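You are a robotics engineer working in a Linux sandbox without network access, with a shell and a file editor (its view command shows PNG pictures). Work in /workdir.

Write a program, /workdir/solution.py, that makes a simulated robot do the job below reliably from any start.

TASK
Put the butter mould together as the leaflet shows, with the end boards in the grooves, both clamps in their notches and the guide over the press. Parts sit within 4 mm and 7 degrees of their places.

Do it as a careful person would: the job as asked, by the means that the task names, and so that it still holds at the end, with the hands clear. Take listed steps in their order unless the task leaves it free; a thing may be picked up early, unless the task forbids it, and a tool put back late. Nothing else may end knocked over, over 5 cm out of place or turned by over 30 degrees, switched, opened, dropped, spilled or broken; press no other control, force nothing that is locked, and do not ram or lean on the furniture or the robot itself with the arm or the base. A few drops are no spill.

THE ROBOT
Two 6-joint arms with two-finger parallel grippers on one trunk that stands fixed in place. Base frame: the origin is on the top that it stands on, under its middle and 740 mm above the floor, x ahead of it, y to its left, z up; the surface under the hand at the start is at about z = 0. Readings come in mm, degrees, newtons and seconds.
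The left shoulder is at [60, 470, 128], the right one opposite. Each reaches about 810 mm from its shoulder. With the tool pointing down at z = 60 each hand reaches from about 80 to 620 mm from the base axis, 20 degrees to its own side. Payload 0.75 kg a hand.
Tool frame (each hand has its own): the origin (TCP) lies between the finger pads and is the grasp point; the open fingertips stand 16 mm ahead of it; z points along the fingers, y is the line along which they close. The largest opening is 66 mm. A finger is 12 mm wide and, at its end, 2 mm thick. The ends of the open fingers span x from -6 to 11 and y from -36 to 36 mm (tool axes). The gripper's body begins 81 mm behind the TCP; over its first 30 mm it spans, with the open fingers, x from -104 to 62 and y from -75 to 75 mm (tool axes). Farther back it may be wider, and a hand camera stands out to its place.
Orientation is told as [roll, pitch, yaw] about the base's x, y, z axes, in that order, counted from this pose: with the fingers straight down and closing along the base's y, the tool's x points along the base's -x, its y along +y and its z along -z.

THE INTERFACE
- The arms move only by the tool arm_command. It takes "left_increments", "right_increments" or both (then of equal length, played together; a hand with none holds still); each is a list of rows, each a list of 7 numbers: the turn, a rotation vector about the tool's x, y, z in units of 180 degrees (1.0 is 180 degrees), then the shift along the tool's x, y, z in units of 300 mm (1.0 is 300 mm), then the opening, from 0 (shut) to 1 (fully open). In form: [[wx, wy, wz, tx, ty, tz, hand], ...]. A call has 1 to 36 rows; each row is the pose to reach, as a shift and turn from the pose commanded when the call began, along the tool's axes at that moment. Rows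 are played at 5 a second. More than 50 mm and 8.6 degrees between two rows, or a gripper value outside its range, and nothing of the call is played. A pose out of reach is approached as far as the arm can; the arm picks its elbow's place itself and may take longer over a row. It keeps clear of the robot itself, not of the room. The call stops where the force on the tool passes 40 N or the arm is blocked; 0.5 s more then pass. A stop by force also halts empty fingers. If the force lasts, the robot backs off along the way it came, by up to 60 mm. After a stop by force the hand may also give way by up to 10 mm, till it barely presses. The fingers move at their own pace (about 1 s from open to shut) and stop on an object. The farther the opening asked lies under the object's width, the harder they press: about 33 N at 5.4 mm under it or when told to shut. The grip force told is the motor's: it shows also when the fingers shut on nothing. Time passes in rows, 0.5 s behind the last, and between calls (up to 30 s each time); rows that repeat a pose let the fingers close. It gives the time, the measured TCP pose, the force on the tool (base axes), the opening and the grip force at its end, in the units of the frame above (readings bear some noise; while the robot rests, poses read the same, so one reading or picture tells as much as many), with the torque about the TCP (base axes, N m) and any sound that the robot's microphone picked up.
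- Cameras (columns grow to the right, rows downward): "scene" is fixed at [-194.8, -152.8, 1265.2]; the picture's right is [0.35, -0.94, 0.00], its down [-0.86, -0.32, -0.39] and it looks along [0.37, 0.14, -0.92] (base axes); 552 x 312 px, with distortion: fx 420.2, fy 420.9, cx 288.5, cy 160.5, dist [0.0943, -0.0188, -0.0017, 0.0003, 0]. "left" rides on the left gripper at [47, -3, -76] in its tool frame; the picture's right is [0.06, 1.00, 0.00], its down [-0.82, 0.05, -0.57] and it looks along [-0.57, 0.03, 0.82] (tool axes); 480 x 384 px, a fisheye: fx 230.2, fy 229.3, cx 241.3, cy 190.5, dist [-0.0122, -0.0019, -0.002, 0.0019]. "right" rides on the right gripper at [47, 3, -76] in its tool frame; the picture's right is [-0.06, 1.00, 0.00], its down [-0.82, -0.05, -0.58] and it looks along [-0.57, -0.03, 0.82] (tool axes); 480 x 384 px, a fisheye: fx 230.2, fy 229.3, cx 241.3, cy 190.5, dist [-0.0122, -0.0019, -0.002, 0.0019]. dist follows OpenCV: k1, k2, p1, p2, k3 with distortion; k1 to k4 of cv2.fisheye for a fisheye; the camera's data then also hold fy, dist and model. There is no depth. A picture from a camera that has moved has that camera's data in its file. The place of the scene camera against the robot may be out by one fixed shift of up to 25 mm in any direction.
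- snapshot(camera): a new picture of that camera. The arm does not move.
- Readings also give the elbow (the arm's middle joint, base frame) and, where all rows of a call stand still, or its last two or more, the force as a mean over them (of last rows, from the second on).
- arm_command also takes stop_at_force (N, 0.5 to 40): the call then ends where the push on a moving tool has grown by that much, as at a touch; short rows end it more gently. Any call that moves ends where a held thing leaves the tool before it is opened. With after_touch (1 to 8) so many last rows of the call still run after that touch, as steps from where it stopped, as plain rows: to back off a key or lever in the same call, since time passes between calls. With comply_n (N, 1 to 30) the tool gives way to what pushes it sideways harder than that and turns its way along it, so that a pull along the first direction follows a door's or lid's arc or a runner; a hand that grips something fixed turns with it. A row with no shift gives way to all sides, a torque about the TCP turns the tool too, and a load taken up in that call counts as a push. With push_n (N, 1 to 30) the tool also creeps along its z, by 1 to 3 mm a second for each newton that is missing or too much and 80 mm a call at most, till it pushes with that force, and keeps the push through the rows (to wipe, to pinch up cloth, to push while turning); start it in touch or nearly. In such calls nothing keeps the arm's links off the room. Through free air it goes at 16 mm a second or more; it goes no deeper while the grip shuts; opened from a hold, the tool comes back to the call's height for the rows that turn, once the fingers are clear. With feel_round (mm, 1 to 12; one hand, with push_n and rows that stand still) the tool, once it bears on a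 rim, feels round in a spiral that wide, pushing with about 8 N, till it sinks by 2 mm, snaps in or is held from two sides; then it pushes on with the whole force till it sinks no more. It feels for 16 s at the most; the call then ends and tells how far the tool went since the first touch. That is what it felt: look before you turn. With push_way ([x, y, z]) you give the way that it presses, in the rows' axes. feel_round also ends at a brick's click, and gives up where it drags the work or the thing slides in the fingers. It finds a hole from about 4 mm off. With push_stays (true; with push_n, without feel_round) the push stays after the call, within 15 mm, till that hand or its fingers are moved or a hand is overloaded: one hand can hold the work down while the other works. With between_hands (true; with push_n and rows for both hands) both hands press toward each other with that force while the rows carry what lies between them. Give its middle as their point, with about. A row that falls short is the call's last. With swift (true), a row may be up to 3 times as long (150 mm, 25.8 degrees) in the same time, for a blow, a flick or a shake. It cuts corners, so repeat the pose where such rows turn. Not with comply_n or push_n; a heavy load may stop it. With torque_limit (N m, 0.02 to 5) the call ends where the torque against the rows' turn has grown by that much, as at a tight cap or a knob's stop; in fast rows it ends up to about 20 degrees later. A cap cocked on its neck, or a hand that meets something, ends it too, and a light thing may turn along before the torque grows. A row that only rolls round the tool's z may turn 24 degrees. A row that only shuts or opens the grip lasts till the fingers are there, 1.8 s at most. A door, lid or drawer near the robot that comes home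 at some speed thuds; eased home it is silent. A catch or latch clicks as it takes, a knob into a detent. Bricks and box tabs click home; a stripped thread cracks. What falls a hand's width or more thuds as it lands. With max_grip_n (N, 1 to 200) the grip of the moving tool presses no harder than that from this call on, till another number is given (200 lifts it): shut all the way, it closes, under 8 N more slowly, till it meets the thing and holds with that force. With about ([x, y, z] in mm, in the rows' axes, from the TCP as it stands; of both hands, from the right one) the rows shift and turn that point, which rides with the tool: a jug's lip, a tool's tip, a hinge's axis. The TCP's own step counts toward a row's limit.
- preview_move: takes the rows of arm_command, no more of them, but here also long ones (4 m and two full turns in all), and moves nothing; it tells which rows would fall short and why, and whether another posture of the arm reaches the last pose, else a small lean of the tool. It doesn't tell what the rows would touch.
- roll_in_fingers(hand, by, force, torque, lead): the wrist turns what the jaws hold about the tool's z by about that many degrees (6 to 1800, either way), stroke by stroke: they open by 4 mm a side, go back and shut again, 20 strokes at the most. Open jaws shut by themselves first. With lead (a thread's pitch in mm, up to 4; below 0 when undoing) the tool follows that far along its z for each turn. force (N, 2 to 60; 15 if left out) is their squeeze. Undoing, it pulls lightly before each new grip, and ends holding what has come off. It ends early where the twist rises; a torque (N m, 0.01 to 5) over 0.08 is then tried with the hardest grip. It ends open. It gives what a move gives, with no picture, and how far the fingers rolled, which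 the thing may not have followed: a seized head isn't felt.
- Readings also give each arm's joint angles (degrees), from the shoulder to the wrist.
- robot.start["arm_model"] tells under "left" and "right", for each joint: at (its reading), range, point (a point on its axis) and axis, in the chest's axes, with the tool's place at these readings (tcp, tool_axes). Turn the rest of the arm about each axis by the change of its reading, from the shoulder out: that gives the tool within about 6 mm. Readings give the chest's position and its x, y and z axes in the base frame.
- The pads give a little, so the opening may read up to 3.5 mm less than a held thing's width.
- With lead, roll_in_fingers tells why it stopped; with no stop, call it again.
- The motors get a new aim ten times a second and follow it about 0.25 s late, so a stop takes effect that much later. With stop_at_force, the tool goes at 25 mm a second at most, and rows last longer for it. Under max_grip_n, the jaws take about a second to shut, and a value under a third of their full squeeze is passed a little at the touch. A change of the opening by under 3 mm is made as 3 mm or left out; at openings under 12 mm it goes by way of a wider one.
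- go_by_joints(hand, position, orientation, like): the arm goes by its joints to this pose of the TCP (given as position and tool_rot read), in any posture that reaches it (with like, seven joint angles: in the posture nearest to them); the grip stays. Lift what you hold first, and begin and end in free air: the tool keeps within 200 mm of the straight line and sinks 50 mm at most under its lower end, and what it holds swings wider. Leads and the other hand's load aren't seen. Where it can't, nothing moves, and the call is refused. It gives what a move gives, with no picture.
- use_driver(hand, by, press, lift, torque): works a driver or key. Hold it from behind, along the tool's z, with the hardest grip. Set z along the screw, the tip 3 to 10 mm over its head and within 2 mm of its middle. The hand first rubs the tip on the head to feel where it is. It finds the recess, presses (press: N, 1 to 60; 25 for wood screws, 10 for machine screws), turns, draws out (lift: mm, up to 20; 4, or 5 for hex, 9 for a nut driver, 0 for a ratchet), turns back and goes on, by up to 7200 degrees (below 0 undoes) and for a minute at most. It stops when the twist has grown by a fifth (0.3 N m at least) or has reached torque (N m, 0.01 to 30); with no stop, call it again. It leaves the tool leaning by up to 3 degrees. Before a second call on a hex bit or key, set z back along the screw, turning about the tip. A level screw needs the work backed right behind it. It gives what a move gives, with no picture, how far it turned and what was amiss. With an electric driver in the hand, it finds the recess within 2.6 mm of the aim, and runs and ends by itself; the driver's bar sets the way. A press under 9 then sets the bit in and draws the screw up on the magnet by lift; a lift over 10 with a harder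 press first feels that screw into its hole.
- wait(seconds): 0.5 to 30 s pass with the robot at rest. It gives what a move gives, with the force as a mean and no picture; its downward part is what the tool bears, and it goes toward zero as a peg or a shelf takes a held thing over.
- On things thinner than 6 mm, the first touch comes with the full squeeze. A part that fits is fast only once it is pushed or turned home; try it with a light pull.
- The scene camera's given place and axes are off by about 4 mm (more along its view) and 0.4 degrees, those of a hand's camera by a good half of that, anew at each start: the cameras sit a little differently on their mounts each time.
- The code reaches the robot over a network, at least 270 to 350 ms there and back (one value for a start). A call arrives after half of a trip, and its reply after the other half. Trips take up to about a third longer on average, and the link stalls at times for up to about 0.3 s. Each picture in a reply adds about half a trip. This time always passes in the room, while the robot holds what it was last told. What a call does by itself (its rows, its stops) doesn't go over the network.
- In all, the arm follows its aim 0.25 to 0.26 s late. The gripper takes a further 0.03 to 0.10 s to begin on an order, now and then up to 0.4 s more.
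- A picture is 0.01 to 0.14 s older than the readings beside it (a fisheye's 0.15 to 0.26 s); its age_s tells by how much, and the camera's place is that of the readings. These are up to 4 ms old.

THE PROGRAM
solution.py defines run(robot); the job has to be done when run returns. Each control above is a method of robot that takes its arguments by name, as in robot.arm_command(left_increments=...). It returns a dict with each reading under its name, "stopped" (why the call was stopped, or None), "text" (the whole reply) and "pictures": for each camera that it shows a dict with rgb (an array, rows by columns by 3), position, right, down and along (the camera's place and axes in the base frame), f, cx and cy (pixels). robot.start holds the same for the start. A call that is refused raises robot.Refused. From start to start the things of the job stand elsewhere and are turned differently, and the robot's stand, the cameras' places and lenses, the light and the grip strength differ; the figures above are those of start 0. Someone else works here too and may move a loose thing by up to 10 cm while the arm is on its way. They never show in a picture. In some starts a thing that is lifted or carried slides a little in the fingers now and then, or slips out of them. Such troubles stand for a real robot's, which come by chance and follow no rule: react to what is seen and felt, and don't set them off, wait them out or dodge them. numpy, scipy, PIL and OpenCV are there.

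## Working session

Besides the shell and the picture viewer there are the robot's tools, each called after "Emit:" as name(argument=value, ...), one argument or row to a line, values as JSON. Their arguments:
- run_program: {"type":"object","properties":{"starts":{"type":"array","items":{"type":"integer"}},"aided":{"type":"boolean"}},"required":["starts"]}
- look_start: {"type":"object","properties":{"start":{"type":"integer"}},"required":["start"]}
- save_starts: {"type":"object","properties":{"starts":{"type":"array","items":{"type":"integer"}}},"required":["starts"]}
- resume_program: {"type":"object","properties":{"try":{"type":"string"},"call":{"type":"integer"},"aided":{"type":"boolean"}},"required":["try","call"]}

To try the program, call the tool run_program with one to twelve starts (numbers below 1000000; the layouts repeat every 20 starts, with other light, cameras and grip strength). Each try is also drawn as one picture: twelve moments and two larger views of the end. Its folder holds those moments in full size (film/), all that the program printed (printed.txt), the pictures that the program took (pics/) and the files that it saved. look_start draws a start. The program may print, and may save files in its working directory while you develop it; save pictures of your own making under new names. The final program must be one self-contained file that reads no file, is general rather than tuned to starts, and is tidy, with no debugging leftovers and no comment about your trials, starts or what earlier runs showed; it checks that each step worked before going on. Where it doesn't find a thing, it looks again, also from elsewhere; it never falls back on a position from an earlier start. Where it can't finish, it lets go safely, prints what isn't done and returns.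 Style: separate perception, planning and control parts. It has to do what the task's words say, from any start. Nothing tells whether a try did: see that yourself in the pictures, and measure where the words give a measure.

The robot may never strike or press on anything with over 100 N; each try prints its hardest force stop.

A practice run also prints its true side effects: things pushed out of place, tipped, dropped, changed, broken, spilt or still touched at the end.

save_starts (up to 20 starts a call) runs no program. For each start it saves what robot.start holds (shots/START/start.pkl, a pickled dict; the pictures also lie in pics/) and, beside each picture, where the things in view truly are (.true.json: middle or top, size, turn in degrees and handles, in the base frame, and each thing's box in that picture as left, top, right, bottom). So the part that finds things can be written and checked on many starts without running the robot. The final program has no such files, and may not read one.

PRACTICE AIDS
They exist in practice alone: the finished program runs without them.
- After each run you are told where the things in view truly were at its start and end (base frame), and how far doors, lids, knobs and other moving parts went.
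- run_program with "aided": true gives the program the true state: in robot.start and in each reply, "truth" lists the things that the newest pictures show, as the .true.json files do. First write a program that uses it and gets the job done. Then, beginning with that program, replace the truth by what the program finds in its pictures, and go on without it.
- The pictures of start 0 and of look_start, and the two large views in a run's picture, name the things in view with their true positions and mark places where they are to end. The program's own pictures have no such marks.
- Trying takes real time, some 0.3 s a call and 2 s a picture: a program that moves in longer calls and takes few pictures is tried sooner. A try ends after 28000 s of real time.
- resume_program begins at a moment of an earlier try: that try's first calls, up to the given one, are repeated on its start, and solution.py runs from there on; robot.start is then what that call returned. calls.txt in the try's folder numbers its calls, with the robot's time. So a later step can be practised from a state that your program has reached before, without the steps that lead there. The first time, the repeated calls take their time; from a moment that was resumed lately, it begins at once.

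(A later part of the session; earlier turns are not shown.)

View /workdir/runs/025_start145/film.png

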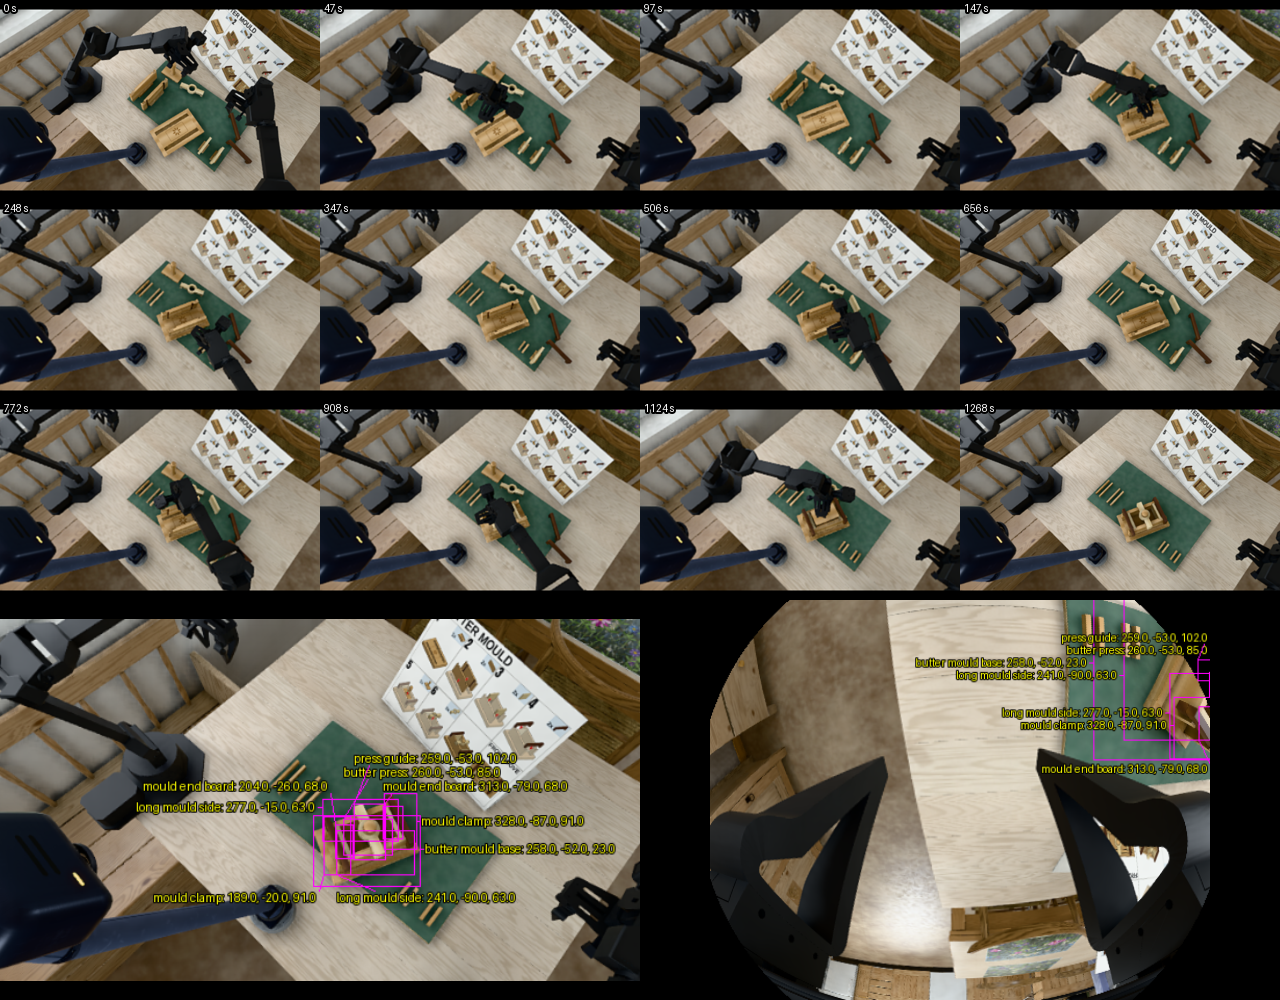

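```bash
cd /workdir && ls runs/025_start145/pics | wc -l; ls runs/025_start145/pics | grep png | tr '\n' ' '; echo; ls runs/025_start149/pics | grep png | tr '\n' ' '; echo; for s in 144 145 146 147 148 149 150 151 152 156 158 162; do echo $s scene pics: $(ls runs/025_start$s/pics | grep scene.png | tr '\n' ' '); done; awk '{print $4,$5,$6,$7,$8}' runs/025_start*/calls.txt | sort | uniq -c
python3 - <<'E'
import glob, cv2, numpy as np
tiles=[]
for d in sorted(glob.glob('runs/025_start*')):
    f=sorted(glob.glob(d+'/film/*.png'))[-1]; im=cv2.imread(f)
    im=cv2.resize(im,(552,312)); cv2.putText(im,d[-3:],(5,25),0,0.8,(0,255,255),2); tiles.append(im)
cv2.imwrite('view/ends025.png',np.vstack([np.hstack(tiles[i:i+3]) for i in range(0,12,3)]))
E
```

```text
350
000_left.png 000_right.png 000_scene.png 004_scene.png 005_scene.png 008_right.png 013_left.png 018_right.png 022_right.png 038_right.png 042_left.png 046_left.png 051_left.png 054_left.png 056_left.png 067_left.png 074_left.png 077_left.png 080_left.png 085_left.png 089_left.png 091_left.png 104_left.png 110_left.png 114_right.png 117_right.png 122_right.png 124_right.png 126_right.png 131_right.png 133_right.png 135_right.png 137_right.png 140_right.png 146_right.png 149_right.png 151_right.png 153_right.png 155_right.png 159_right.png 163_right.png 166_right.png 168_right.png 174_right.png 177_scene.png 179_right.png 181_scene.png 183_right.png 185_right.png 188_right.png 190_scene.png 192_right.png 194_right.png 197_right.png 199_right.png 201_right.png 204_right.png 207_left.png 211_right.png 214_left.png 218_right.png 220_right.png 222_right.png 224_right.png 227_right.png 229_right.png 231_right.png 234_right.png 238_right.png 241_right.png 242_right.png 244_scene.png 246_left.png 250_right.png 253_right.png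 255_right.png 262_right.png 268_right.png 270_right.png 273_right.png 275_right.png 277_scene.png 279_right.png 281_right.png 283_scene.png 285_right.png 287_right.png 289_right.png 291_right.png 301_scene.png 303_right.png 305_right.png 308_right.png 312_right.png 316_right.png 318_right.png 320_right.png 327_right.png 332_right.png 334_right.png 337_right.png 342_right.png 344_right.png 346_right.png 348_right.png 353_right.png 355_right.png 357_right.png 359_right.png 361_right.png 368_right.png 370_right.png 373_right.png 377_right.png 380_right.png 382_right.png 384_right.png 390_right.png 392_right.png 394_right.png 396_right.png 402_right.png 404_right.png 407_right.png 411_right.png 414_right.png 416_right.png 418_right.png 423_right.png 425_right.png 427_right.png 434_right.png 439_right.png 441_right.png 444_right.png 447_right.png 451_right.png 453_right.png 455_right.png 460_right.png 463_right.png 466_right.png 468_right.png 471_right.png 479_right.png 484_right.png 486_right.png 489_left.png 492_left.png 496_left.png 498_left.png 501_left.png 503_left.png 507_left.png 510_left.png 512_left.png 514_left.png 516_left.png 518_left.png 520_left.png 526_left.png 528_left.png 531_left.png 536_left.png 538_left.png 540_left.png 542_left.png 549_left.png 551_left.png 553_left.png 557_left.png 563_left.png 567_right.png 569_right.png 571_right.png 
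000_left.png 000_right.png 000_scene.png 004_scene.png 005_scene.png 008_right.png 013_left.png 016_left.png 019_left.png 040_right.png 044_left.png 048_left.png 053_left.png 056_left.png 058_left.png 067_left.png 073_left.png 075_left.png 079_left.png 085_left.png 089_left.png 091_left.png 102_left.png 108_left.png 112_right.png 116_left.png 120_right.png 122_scene.png 124_right.png 128_left.png 132_right.png 134_right.png 137_right.png 142_right.png 144_right.png 146_right.png 148_right.png 152_right.png 158_right.png 164_right.png 166_right.png 169_right.png 174_right.png 176_right.png 178_right.png 180_right.png 186_right.png 188_right.png 190_right.png 192_right.png 199_right.png 201_right.png 204_left.png 209_right.png 212_right.png 217_right.png 220_right.png 222_right.png 225_right.png 227_right.png 230_right.png 232_right.png 234_right.png 240_right.png 243_right.png 246_right.png 250_right.png 253_right.png 255_right.png 258_right.png 263_right.png 265_right.png 268_right.png 275_right.png 280_right.png 282_right.png 284_right.png 287_right.png 292_right.png 294_right.png 296_right.png 298_right.png 300_right.png 305_right.png 307_right.png 312_right.png 318_right.png 323_right.png 325_right.png 329_left.png 332_left.png 336_left.png 339_left.png 341_left.png 343_left.png 349_left.png 351_left.png 353_left.png 355_left.png 357_left.png 359_left.png 365_left.png 368_left.png 371_left.png 378_left.png 380_left.png 382_left.png 384_left.png 388_left.png 391_left.png 393_left.png 395_left.png 402_left.png 407_left.png 410_right.png 
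144 scene pics: 000_scene.png 004_scene.png 005_scene.png
145 scene pics: 000_scene.png 004_scene.png 005_scene.png 177_scene.png 181_scene.png 190_scene.png 244_scene.png 277_scene.png 283_scene.png 301_scene.png
146 scene pics: 000_scene.png 004_scene.png 005_scene.png
147 scene pics: 000_scene.png 004_scene.png 005_scene.png
148 scene pics: 000_scene.png 004_scene.png 005_scene.png
149 scene pics: 000_scene.png 004_scene.png 005_scene.png 122_scene.png
150 scene pics: 000_scene.png 004_scene.png 005_scene.png
151 scene pics: 000_scene.png 004_scene.png 005_scene.png
152 scene pics: 000_scene.png 004_scene.png 005_scene.png
156 scene pics: 000_scene.png 004_scene.png 005_scene.png
158 scene pics: 000_scene.png 004_scene.png 005_scene.png
162 scene pics: 000_scene.png 004_scene.png 005_scene.png
   2912 arm_command    
   1254 snapshot    
```

View /workdir/view/ends025.png

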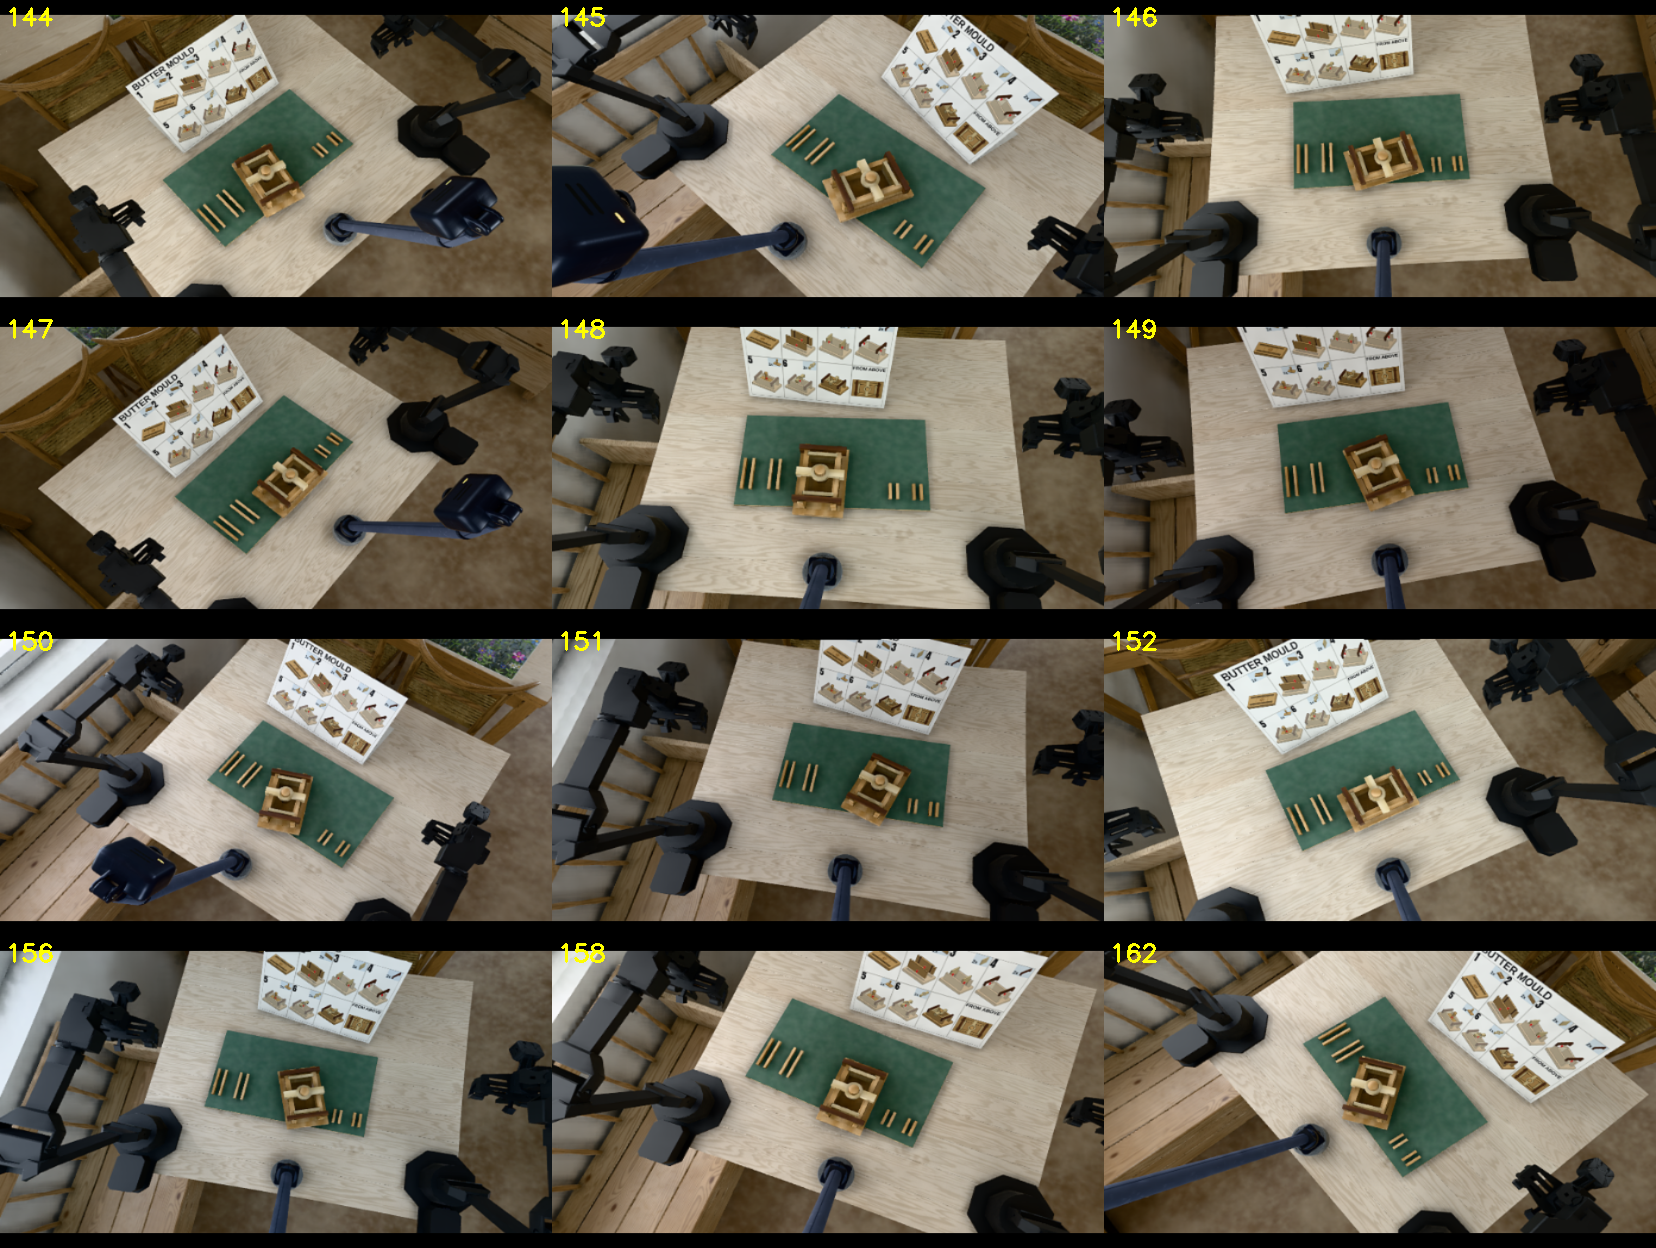

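```bash
cd /workdir && python3 - <<'E'
import glob, cv2, numpy as np
def sheet(start, nums, out, cols=4):
    tiles=[]
    for n in nums:
        f=glob.glob(f'runs/025_start{start}/pics/{n:03d}_*.png')[0]; im=cv2.imread(f)
        im=cv2.resize(im,(480,384)); cv2.putText(im,f'{start}/{f.split("/")[-1][:-4]}',(5,22),0,0.7,(0,255,255),2); tiles.append(im)
    cv2.imwrite(out,np.vstack([np.hstack(tiles[i:i+cols]) for i in range(0,len(tiles),cols)]))
sheet(145,[104,110,137,140,146,149,151,155,159,163,166,168,174,179,185,188],'view/s145a.png')
sheet(145,[192,199,204,211,218,224,231,238,241,246,255,262,268,275,281,291],'view/s145b.png')
sheet(149,[102,108,112,116,120,124,128,132],'view/s149.png')
E
```

```text
(no output)
```

View /workdir/view/s145a.png

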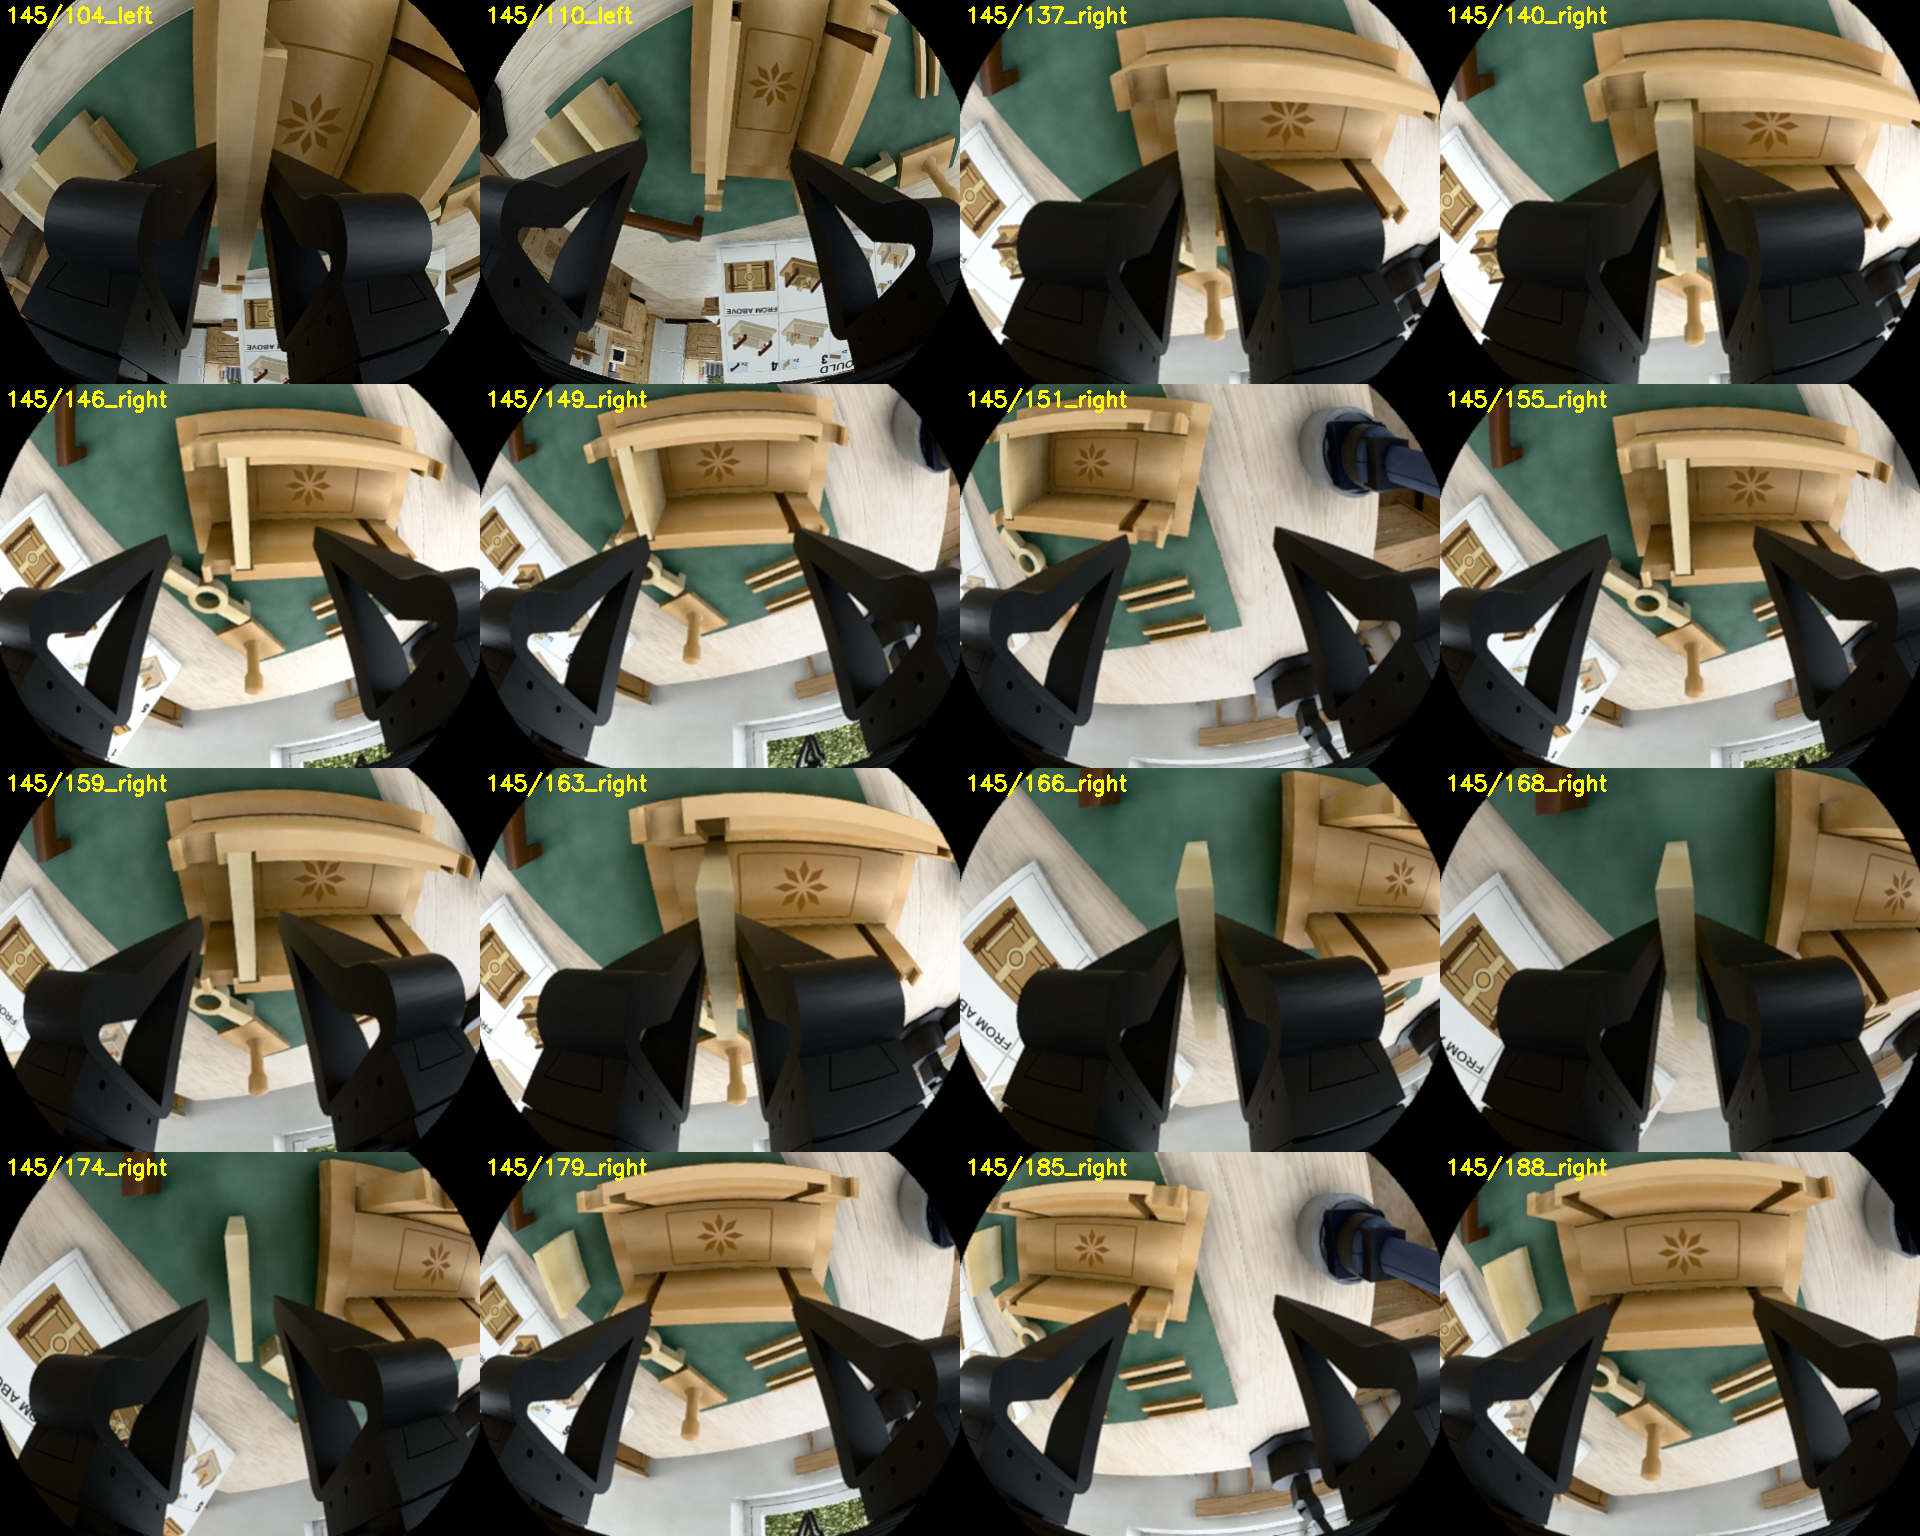

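View /workdir/view/s145b.png

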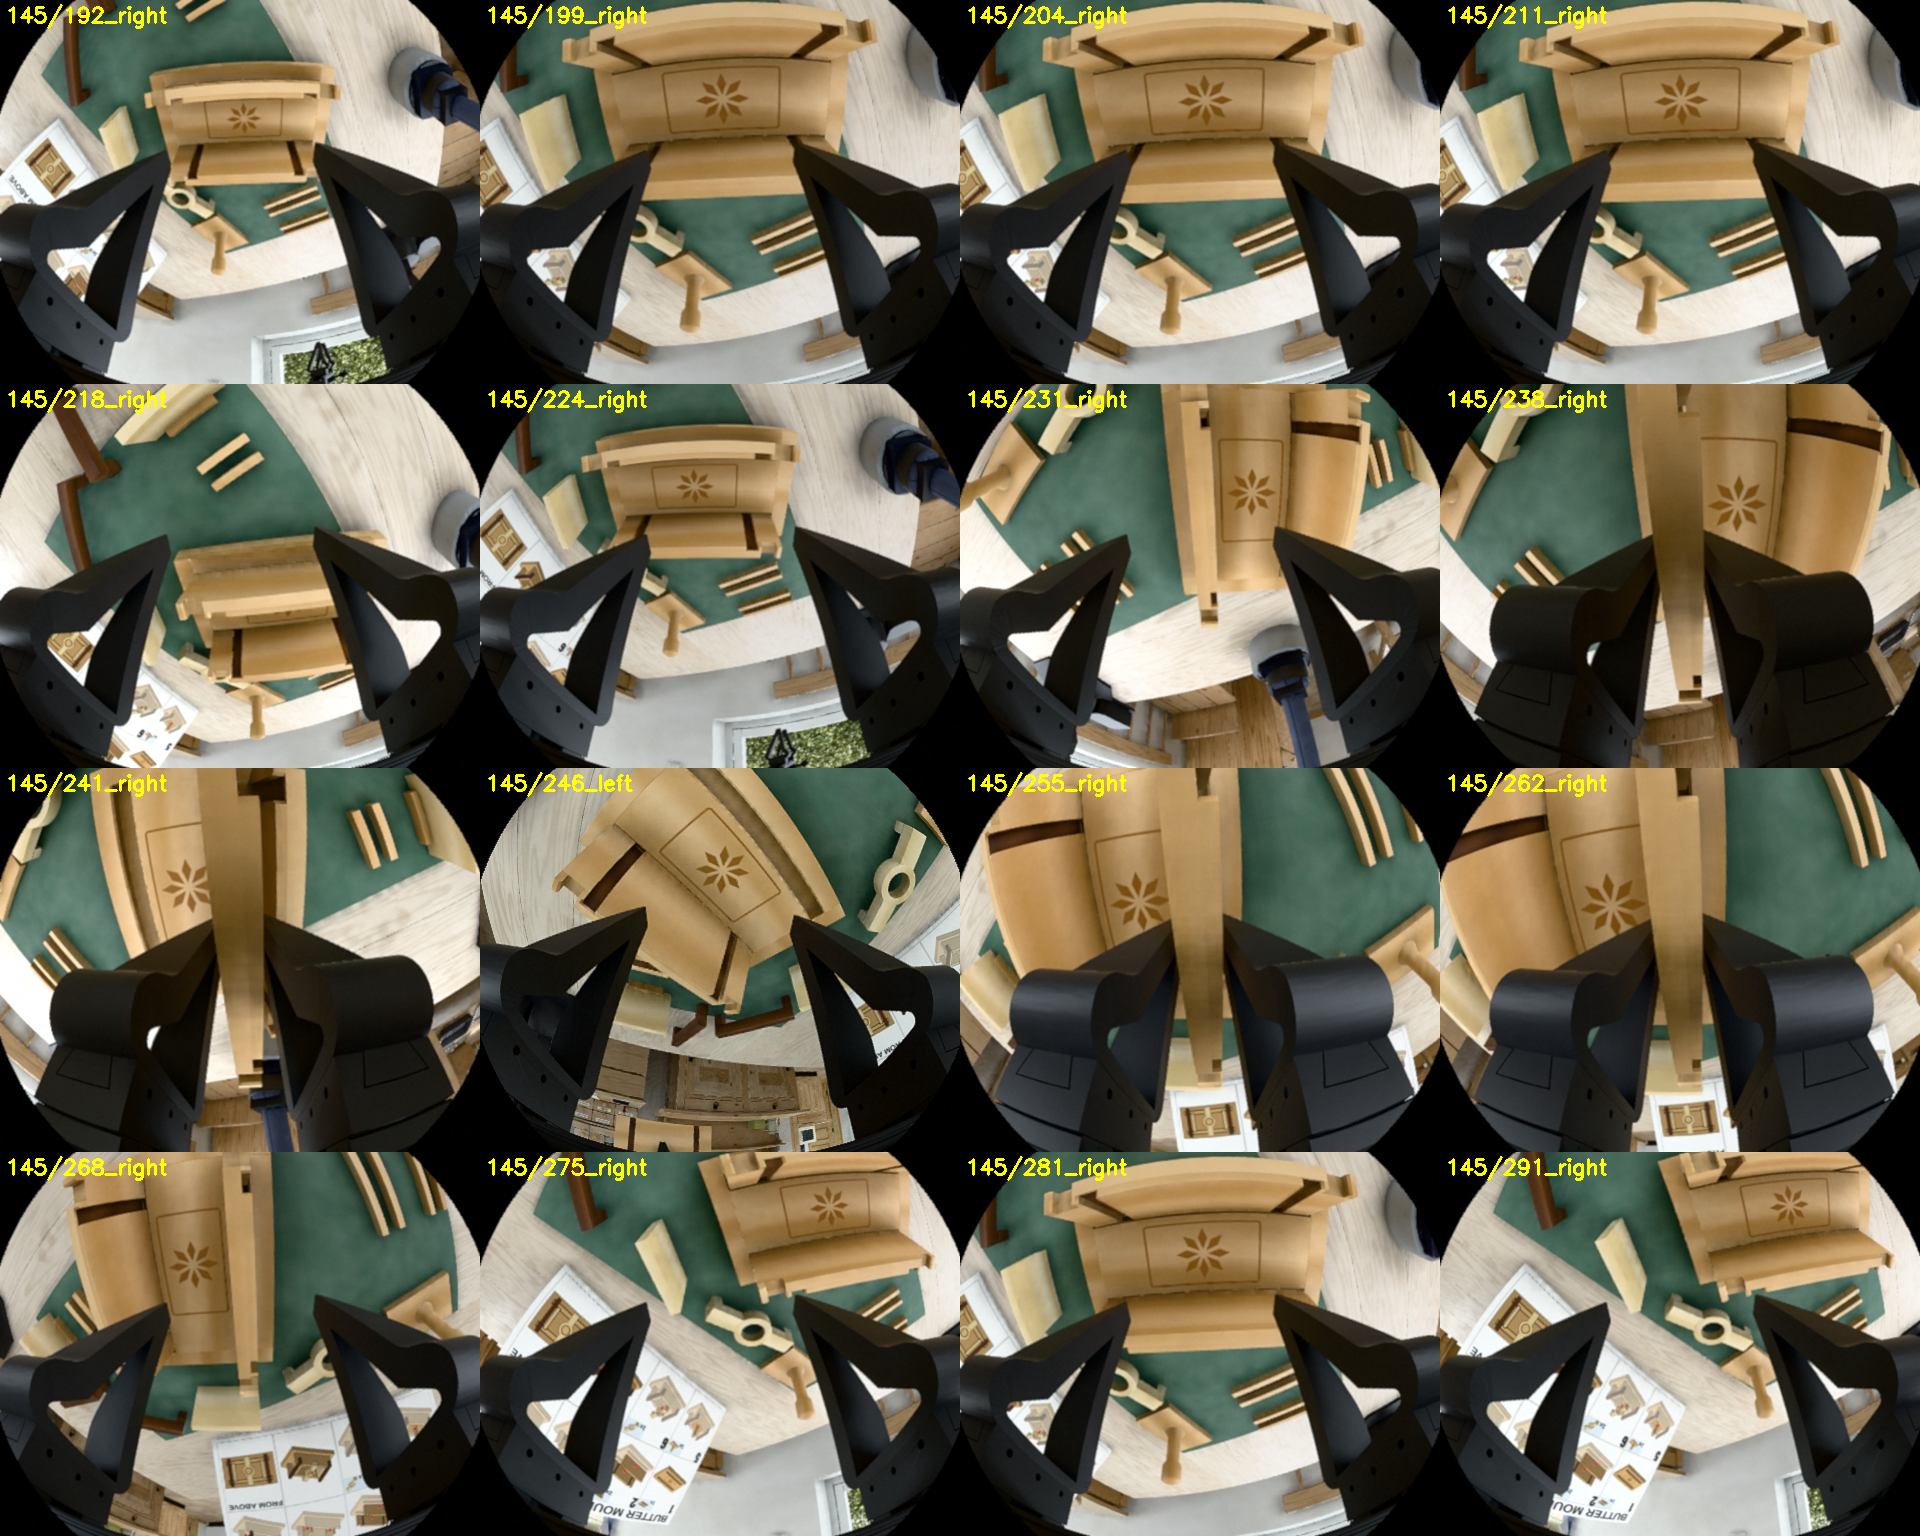

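View /workdir/view/s149.png

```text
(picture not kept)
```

```bash
cd /workdir && cat src/dev.py && cat src/wrap.py && cat src/replay.py | head -60 && cat src/t_exam.py && cat runs/025_start145/pics/146_right.json && grep -h "Setback" runs/0{19,21}_start*/printed.txt | sort | uniq -c
```

```text
import sys,time,pickle,json,glob; sys.path.insert(0,'/workdir/src')
from viewer import grid,lab,pics
for _f in sorted(glob.glob('/workdir/src/p[0-9]_*.py')): exec(compile(open(_f).read(),_f,'exec'))
np.set_printoptions(linewidth=220,suppress=True,precision=2)
KIND={'butter mould base':'base','long mould side':'side','mould end board':'end','mould clamp':'clamp','butter press':'press','press guide':'guide','butter mould board':'mat'}
def truth_frames(things):
    out={}; n={}
    for t in sorted(things,key=lambda t:abs(t['centre'][1])):
        k=KIND.get(t['name'])
        if not k: continue
        n[k]=n.get(k,0)+1; name=k+(' %d'%n[k] if k in('side','end','clamp') else '')
        yaw=t['yaw']+(90 if k in('end','clamp','guide','mat') else 0)
        F=shift(*t['centre'])@turn('z',yaw)
        if t['tilt']>45: F=F@turn('x',t['tilt'])
        out[name]=F@shift(z=-(11.5 if k=='mat' else SHAPES[k].high[2]/2))
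    return out
def shot(n):
    s=pickle.load(open(f'/workdir/shots/{n}/start.pkl','rb')); return s,truth_frames(json.load(open(f'/workdir/shots/{n}/pics/000_scene.true.json'))['things'])
def overlay(cam,bodies,S=2,rgb=None,held=None):
    im=cv2.resize(np.ascontiguousarray(np.clip(cam.rgb if rgb is None else rgb,0,255)[...,::-1].astype(np.uint8)),None,fx=S,fy=S,interpolation=cv2.INTER_CUBIC)
    m=cv2.resize(cam.usable,None,fx=S,fy=S,interpolation=cv2.INTER_NEAREST); im[m==0]=im[m==0]*.75+[30,0,30]
    for b in bodies:
        o=Outline(cam,b,bodies,held=b.name==held)
        if o.count:
            o.search(cam,3)
            for p,m in zip(o.pixels,o.match()): cv2.circle(im,(int((p[0]+.5)*S),int((p[1]+.5)*S)),1,(255,0,0) if m>.5 else (0,0,255),-1)
    return im
class Run:
        s.log,s.views=pickle.load(open(f'/workdir/runs/{path}/log.pkl','rb')); s.start=s.log[0][2]
        class R: start=s.start
        s.job=Job(R); s.B=s.job.belief; s.E=s.job.eyes
    def cam(s,v):
        i,saved,w=s.views[v][:3]; s.B.restore(saved); (name,p),=s.log[i][2]['pictures'].items()
        c=Camera(name,p); j=i
        while s.log[j][0]=='snapshot': j-=1
        c.told=read_pose(s.log[j][2],name); keep=s.B.save(); s.job.eyes.prepare(c,w); s.B.restore(keep); s.B.aim(c); return c
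    def things(s,i):
        while 'truth' not in s.log[i][2]: i-=1
        t=s.log[i][2]['truth']; return t['things'] if isinstance(t,dict) else t
    def show(s,vs,out='/workdir/view/a.png',n=2,S=2,crop=(40,0,440,310)):
        ims=[]
        for v in vs:
            c=s.cam(v); im=overlay(c,s.B.others(),S,held=s.B.held.get(c.name,[0])[0])[crop[1]*S:crop[3]*S,crop[0]*S:crop[2]*S][::-1,::-1]; ims.append(lab(im,v))
        cv2.imwrite(out,grid(ims,n))
def pe(F): return np.r_[F[:3,3],Rotation.from_matrix(F[:3,:3]).as_euler('xyz',degrees=True)]
def sd(B,n): return np.sqrt(np.diag(B.doubt)[B.rows[n]])*[1,1,1,57.3,57.3,57.3]


# ---- development wrapper
import pickle, time, traceback
_run = run
_KIND = {'butter mould base':'base','long mould side':'side','mould end board':'end','mould clamp':'clamp','butter press':'press','press guide':'guide','butter mould board':'mat'}
class _Log:
    def __init__(s, robot): s.r = robot; s.start = robot.start; s.log = [("start", {}, robot.start)]; s.Refused = robot.Refused; s.t = 0
    def __getattr__(s, k):
        def f(**kw):
            r = getattr(s.r, k)(**kw); s.log.append((k, kw, r)); s.t = r.get("time", s.t)
            if r.get("stopped") or "out of reach" in r.get("text", ""): print("   TEXT", r["text"][:400].replace("\n", " | "))
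            return r
        return f
def _things(r):
    t = r.get('truth') or []
    return t['things'] if isinstance(t, dict) else t
def _truth(L, B, name):
    c = [t for t in _things(L.log[-1][2]) if _KIND.get(t['name']) == kind_of(name)]
    mat = [t for t in _things(L.start) if _KIND.get(t['name']) == 'mat']
    if not c or not mat or name not in B.bodies: return ''
    G = shift(*mat[0]['centre'][:2]) @ turn('z', wrap(mat[0]['yaw'] + 90, 180)) @ inverse(shift(*B['mat'].frame[:2, 3]) @ turn('z', heading(B['mat'].frame)))
    p = apply(G @ B[name].frame, (0, 0, B[name].shape.high[2] / 2)); t = min(c, key=lambda t: np.linalg.norm(t['centre'] - p))
    return f"{p - t['centre']} {lean(B[name].frame):.1f}/{t['tilt']}"
def _trace(L):
    np.set_printoptions(precision=1, suppress=True, linewidth=200)
    look, follow, opening = Hands.look, Arm.follow, Arm.set_opening
    def tlook(self, arm, wanted=None):
        B = self.belief; before = inverse(B['mat'].frame) @ arm.tool; pre = (B.save(), set(self.eyes.firm), dict(self.eyes.seated), wanted, dict(self.eyes.last_told)); t0 = time.process_time()
        v = look(self, arm, wanted); L.views.append((len(L.log) - 1, B.save(), arm.width, pre)); h = ""
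        for n in (wanted, self.held_by(arm)):
            if n: h += f" |{n} <{self.eyes.match.get(n,0):.2f}> {_truth(L, B, n)}"
        if arm.side in B.held:
            g = inverse(self.carried(arm)); h += f" hold {g[:3,3]} {Rotation.from_matrix((g@inverse(DOWN))[:3,:3]).as_euler('xyz',degrees=True)}"
        print(f"  #{len(L.log)-1} v{len(L.views)-1} t{L.t:.0f} {arm.side[0]} {time.process_time()-t0:.1f}s d{twist_between(before,inverse(B['mat'].frame)@arm.tool)[:3]}", " ".join(k.upper().replace(" ","") for k, x in v.items() if not x), h, flush=True)
        return v
    def tfollow(self, path, touching=False):
        follow(self, path, touching); t = twist_between(self.mount.tool(path[-1]), self.tool); r = L.log[-1][2]
        print(f"    #{len(L.log)-1} {self.side[0]} n{len(path)}{'T' if touching else ''} at{self.tool[:3,3]} miss{t[:3]}{np.degrees(t[3:])} F{np.array(r[self.side+'_wrist_force'])} w{self.width}", flush=True)
    def topen(self, o):
        opening(self, o); print(f"    #{len(L.log)-1} opening {o:.0f} -> {self.width} f{L.log[-1][2][self.side+'_gripper_force']} at{self.tool[:3,3]}")
    Hands.look, Arm.follow, Arm.set_opening = tlook, tfollow, topen
    examine = Eyes.examine
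    def texamine(self, camera, seat):
        r = examine(self, camera, seat); n = self.seated[seat]
        print(f"{n}: examined q{r[1] if r else 0:.2f} margin {r[0][0] - r[0][1:].max() if r else 0:.0f}"); return r
    Eyes.examine = texamine
    find = Eyes.find
    def tfind(self, camera, name, *a):
        t0 = time.process_time(); r = find(self, camera, name, *a); B = self.belief
        print(f"== find {name} {camera.name} #{len(L.log)-1} {r} {time.process_time()-t0:.0f}s", (f"q{self.match[name]:.2f} {apply(inverse(B['mat'].frame), B[name].middle)} lean {lean(B[name].frame):.0f} " + _truth(L, B, name)) if r else ""); return r
    Eyes.find = tfind
    for cls, names in ((Job, "fit_part move_base set_aside put_right"), (Hands, "find_again shift_base straighten take put_down hand_over roll_on slide confirm"), (Insertion, "pass_gate sink descend line_up")):
        for name in names.split():
            if hasattr(cls, name):
                def make(name, f, cls):
                    def g(self, *a, **k):
                        if cls is not Insertion: print("==", name, [x for x in a if isinstance(x, str)], flush=True)
                        r = f(self, *a, **k)
                        if cls is Insertion: o = self.offsets(); print("   --", name, a[:1], a[1][:2, 3] if len(a) > 1 else "", r, "off", o.mean(0), "ends", o[:2].mean(0), o[2:].mean(0), flush=True)
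                        return r
                    return g
                setattr(cls, name, make(name, getattr(cls, name), cls))
import builtins, sys
_out = open("trace.txt", "w") if "/workdir/src" not in sys.path else sys.stdout
def print(*a, **k):
    k.pop("flush", 0); builtins.print(*a, file=_out, flush=True)
    if len(a) > 1 and isinstance(a[1], Exception) and not isinstance(a[1], Trouble): builtins.print("BUG", traceback.format_exc()[-900:]); builtins.print(traceback.format_exc(), file=_out, flush=True)
    if isinstance(a[0], str) and a[0].startswith(("Setback", "The ", "Not ")): builtins.print(*a)
def run(robot):
    L = _Log(robot); L.views = []; _trace(L)
    try:
        _run(L)
    except Exception:
        traceback.print_exc(file=sys.stdout); print(traceback.format_exc())
    finally:
        if type(robot).__name__ != "Replay": pickle.dump((L.log, L.views), open("log.pkl", "wb"))
exec(open('/workdir/src/dev.py').read())
np.set_printoptions(precision=1)
def old_events(r):
    ev=[]; shut={'left':False,'right':False}; vi={v[0]:k for k,v in enumerate(r.views)}; last=None
    for i,(k,kw,rep) in enumerate(r.log):
        if k=='snapshot':
            if kw['camera']=='scene': ev.append(('scene',i))
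            else: ev.append(('look',i,kw['camera'],r.views[vi[i]][2],vi[i]))
        elif k=='arm_command':
            s='left' if 'left_increments' in kw else 'right'; o=kw[s+'_increments'][-1][6]
            if (o==0)!=shut[s]:
                shut[s]=o==0; ev.append(('grab' if o==0 else 'release',i-1,s))
    return ev
def reading(r,i,s):
    while s+'_position' not in r.log[i][2]: i-=1
    return joint_angles(s,read_pose(r.log[i][2],s))
def truth_of(r,i,B,name):
    """nearest true thing of that kind (after removing the mat's offset)"""
    th=r.things(i); c=[t for t in th if KIND.get(t['name'])==kind_of(name)]
    mat=[t for t in r.things(0) if KIND.get(t['name'])=='mat'][0]
    M=shift(*mat['centre'][:2])@turn('z',wrap(mat['yaw']+90,180)); G=M@inverse(shift(*B['mat'].frame[:2,3])@turn('z',heading(B['mat'].frame)))
    p=apply(G@B[name].frame,(0,0,B[name].shape.high[2]/2))
    if not c: return None
    t=min(c,key=lambda t:np.linalg.norm(t['centre']-p)); return p-t['centre'],lean(B[name].frame),t['tilt']
def replay(path,stop=999,verbose=True,hook=None):
    r=Run(path); E=r.job.eyes; B=r.B; out=[]; cam=None
    for e in old_events(r):
        if e[0]=='scene':
            c=Camera('scene',r.log[e[1]][2]['pictures']['scene']); B.aim(c)
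            if 'mat' not in B.bodies:
                E.find_mat(c)
                for n in NAMES:
                    if n not in B.bodies: E.find(c,n)
                old=r.views[0][1][0]
                if 'clamp 1' in old and 'clamp 2' in B.bodies and np.linalg.norm(old['clamp 1'][:3,3]-B['clamp 1'].frame[:3,3])>40:
                    a,b=B['clamp 1'].frame,B['clamp 2'].frame; B.put('clamp 1',b,spread(3,3)); B.put('clamp 2',a,spread(3,3))
        elif e[0]=='look':
            _,i,s,w,v=e
            if v>stop: break
            t0=time.process_time(); cam=Camera(s,r.log[i][2]['pictures'][s]); E.prepare(cam,w); B.aim(cam); m=B.mounts[s]; q=m.joints_of(cam.told); T=m.tool(q)
            held=B.held.get(s,[None])[0]
            near=min(B.others('mat',held),key=lambda b:np.linalg.norm((b.middle-T[:3,3])[:2])-(90 if b.name=='base' else 0)*(not np.any([x[0]=='grab' for x in old_events(r) if i<x[1]<i+9]) or v<6 and not E.seated and abs(T[1,3])<130)).name
            wanted='base' if (held or near in E.group('base')) else near
            if held and np.linalg.norm((B['base'].middle-T[:3,3])[:2])>100: wanted=None
            before=inverse(B['mat'].frame)@T
            ver=E.track(cam,wanted)
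            if wanted and not ver.get(wanted,True) and len(E.group(wanted))==1:
                print('   refind',wanted,E.find(cam,wanted,B[wanted].middle,150.)); ver=E.track(cam,wanted)
            d=twist_between(before,inverse(B['mat'].frame)@m.tool(q))
            out.append((i,B.save(),w))
            if verbose:
                tx=''
                for n in [x for x in (wanted,held) if x]:
                    t=truth_of(r,i,B,n)
                    if t: tx+=f' |{n} <{E.last.get(n)}> {t[0]} {t[1]:.1f}/{t[2]}'
                if held: g=inverse(m.lens@B.held[s][1]); tx+=f' hold{pe(g@inverse(DOWN))}'
                print(f'v{v} {s[0]} {time.process_time()-t0:.1f}s d{d[:3]}{np.degrees(d[3:])}',' '.join(k.upper().replace(' ','') for k,x in ver.items() if not x),tx,flush=True)
            if hook: hook(r,v,cam)
        elif e[0]=='grab':
            s=e[2]; T=B.mounts[s].tool(reading(r,e[1],s)); name=min(B.others('mat'),key=lambda b:b.shape.gap(apply(inverse(b.frame)@T,[(0,0,10)]),300)).name
exec(open('src/dev.py').read())
R=Run(sys.argv[1])
for v in map(int,sys.argv[2:]):
    c=R.cam(v); R.E.seated=dict(R.views[v][3][2]); t0=time.time()
    for seat,n in R.E.seated.items():
        r=R.E.examine(c,seat); print(v,seat,R.E.last[n],'margin %.0f'%(r[0][0]-r[0][1:].max()) if r else None)
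    print('%.1fs'%(time.time()-t0))
{"position": [274.8, -126.0, 227.4], "right": [-0.8325, 0.5541, 0.0079], "down": [0.4175, 0.6179, 0.6662], "along": [0.3642, 0.5579, -0.7457], "f": 230.2, "cx": 241.3, "cy": 190.5, "fy": 229.3, "dist": [-0.0122, -0.0019, -0.002, 0.0019], "model": "fisheye", "age_s": 0.201}      1 Setback: the left arm was stopped: stopped in row 7 (left hand): the held thing left the tool; the commanded pose is now the measured one
      2 Setback: the part in the seat clamp +x didn't sit right
      1 Setback: the part in the seat guide didn't sit right
      4 Setback: the press can't be found
      1 Setback: the press is no longer under the hand
      1 Setback: the right hand's fingers don't get round the part
      1 Setback: there is no way to take the clamp 1
```

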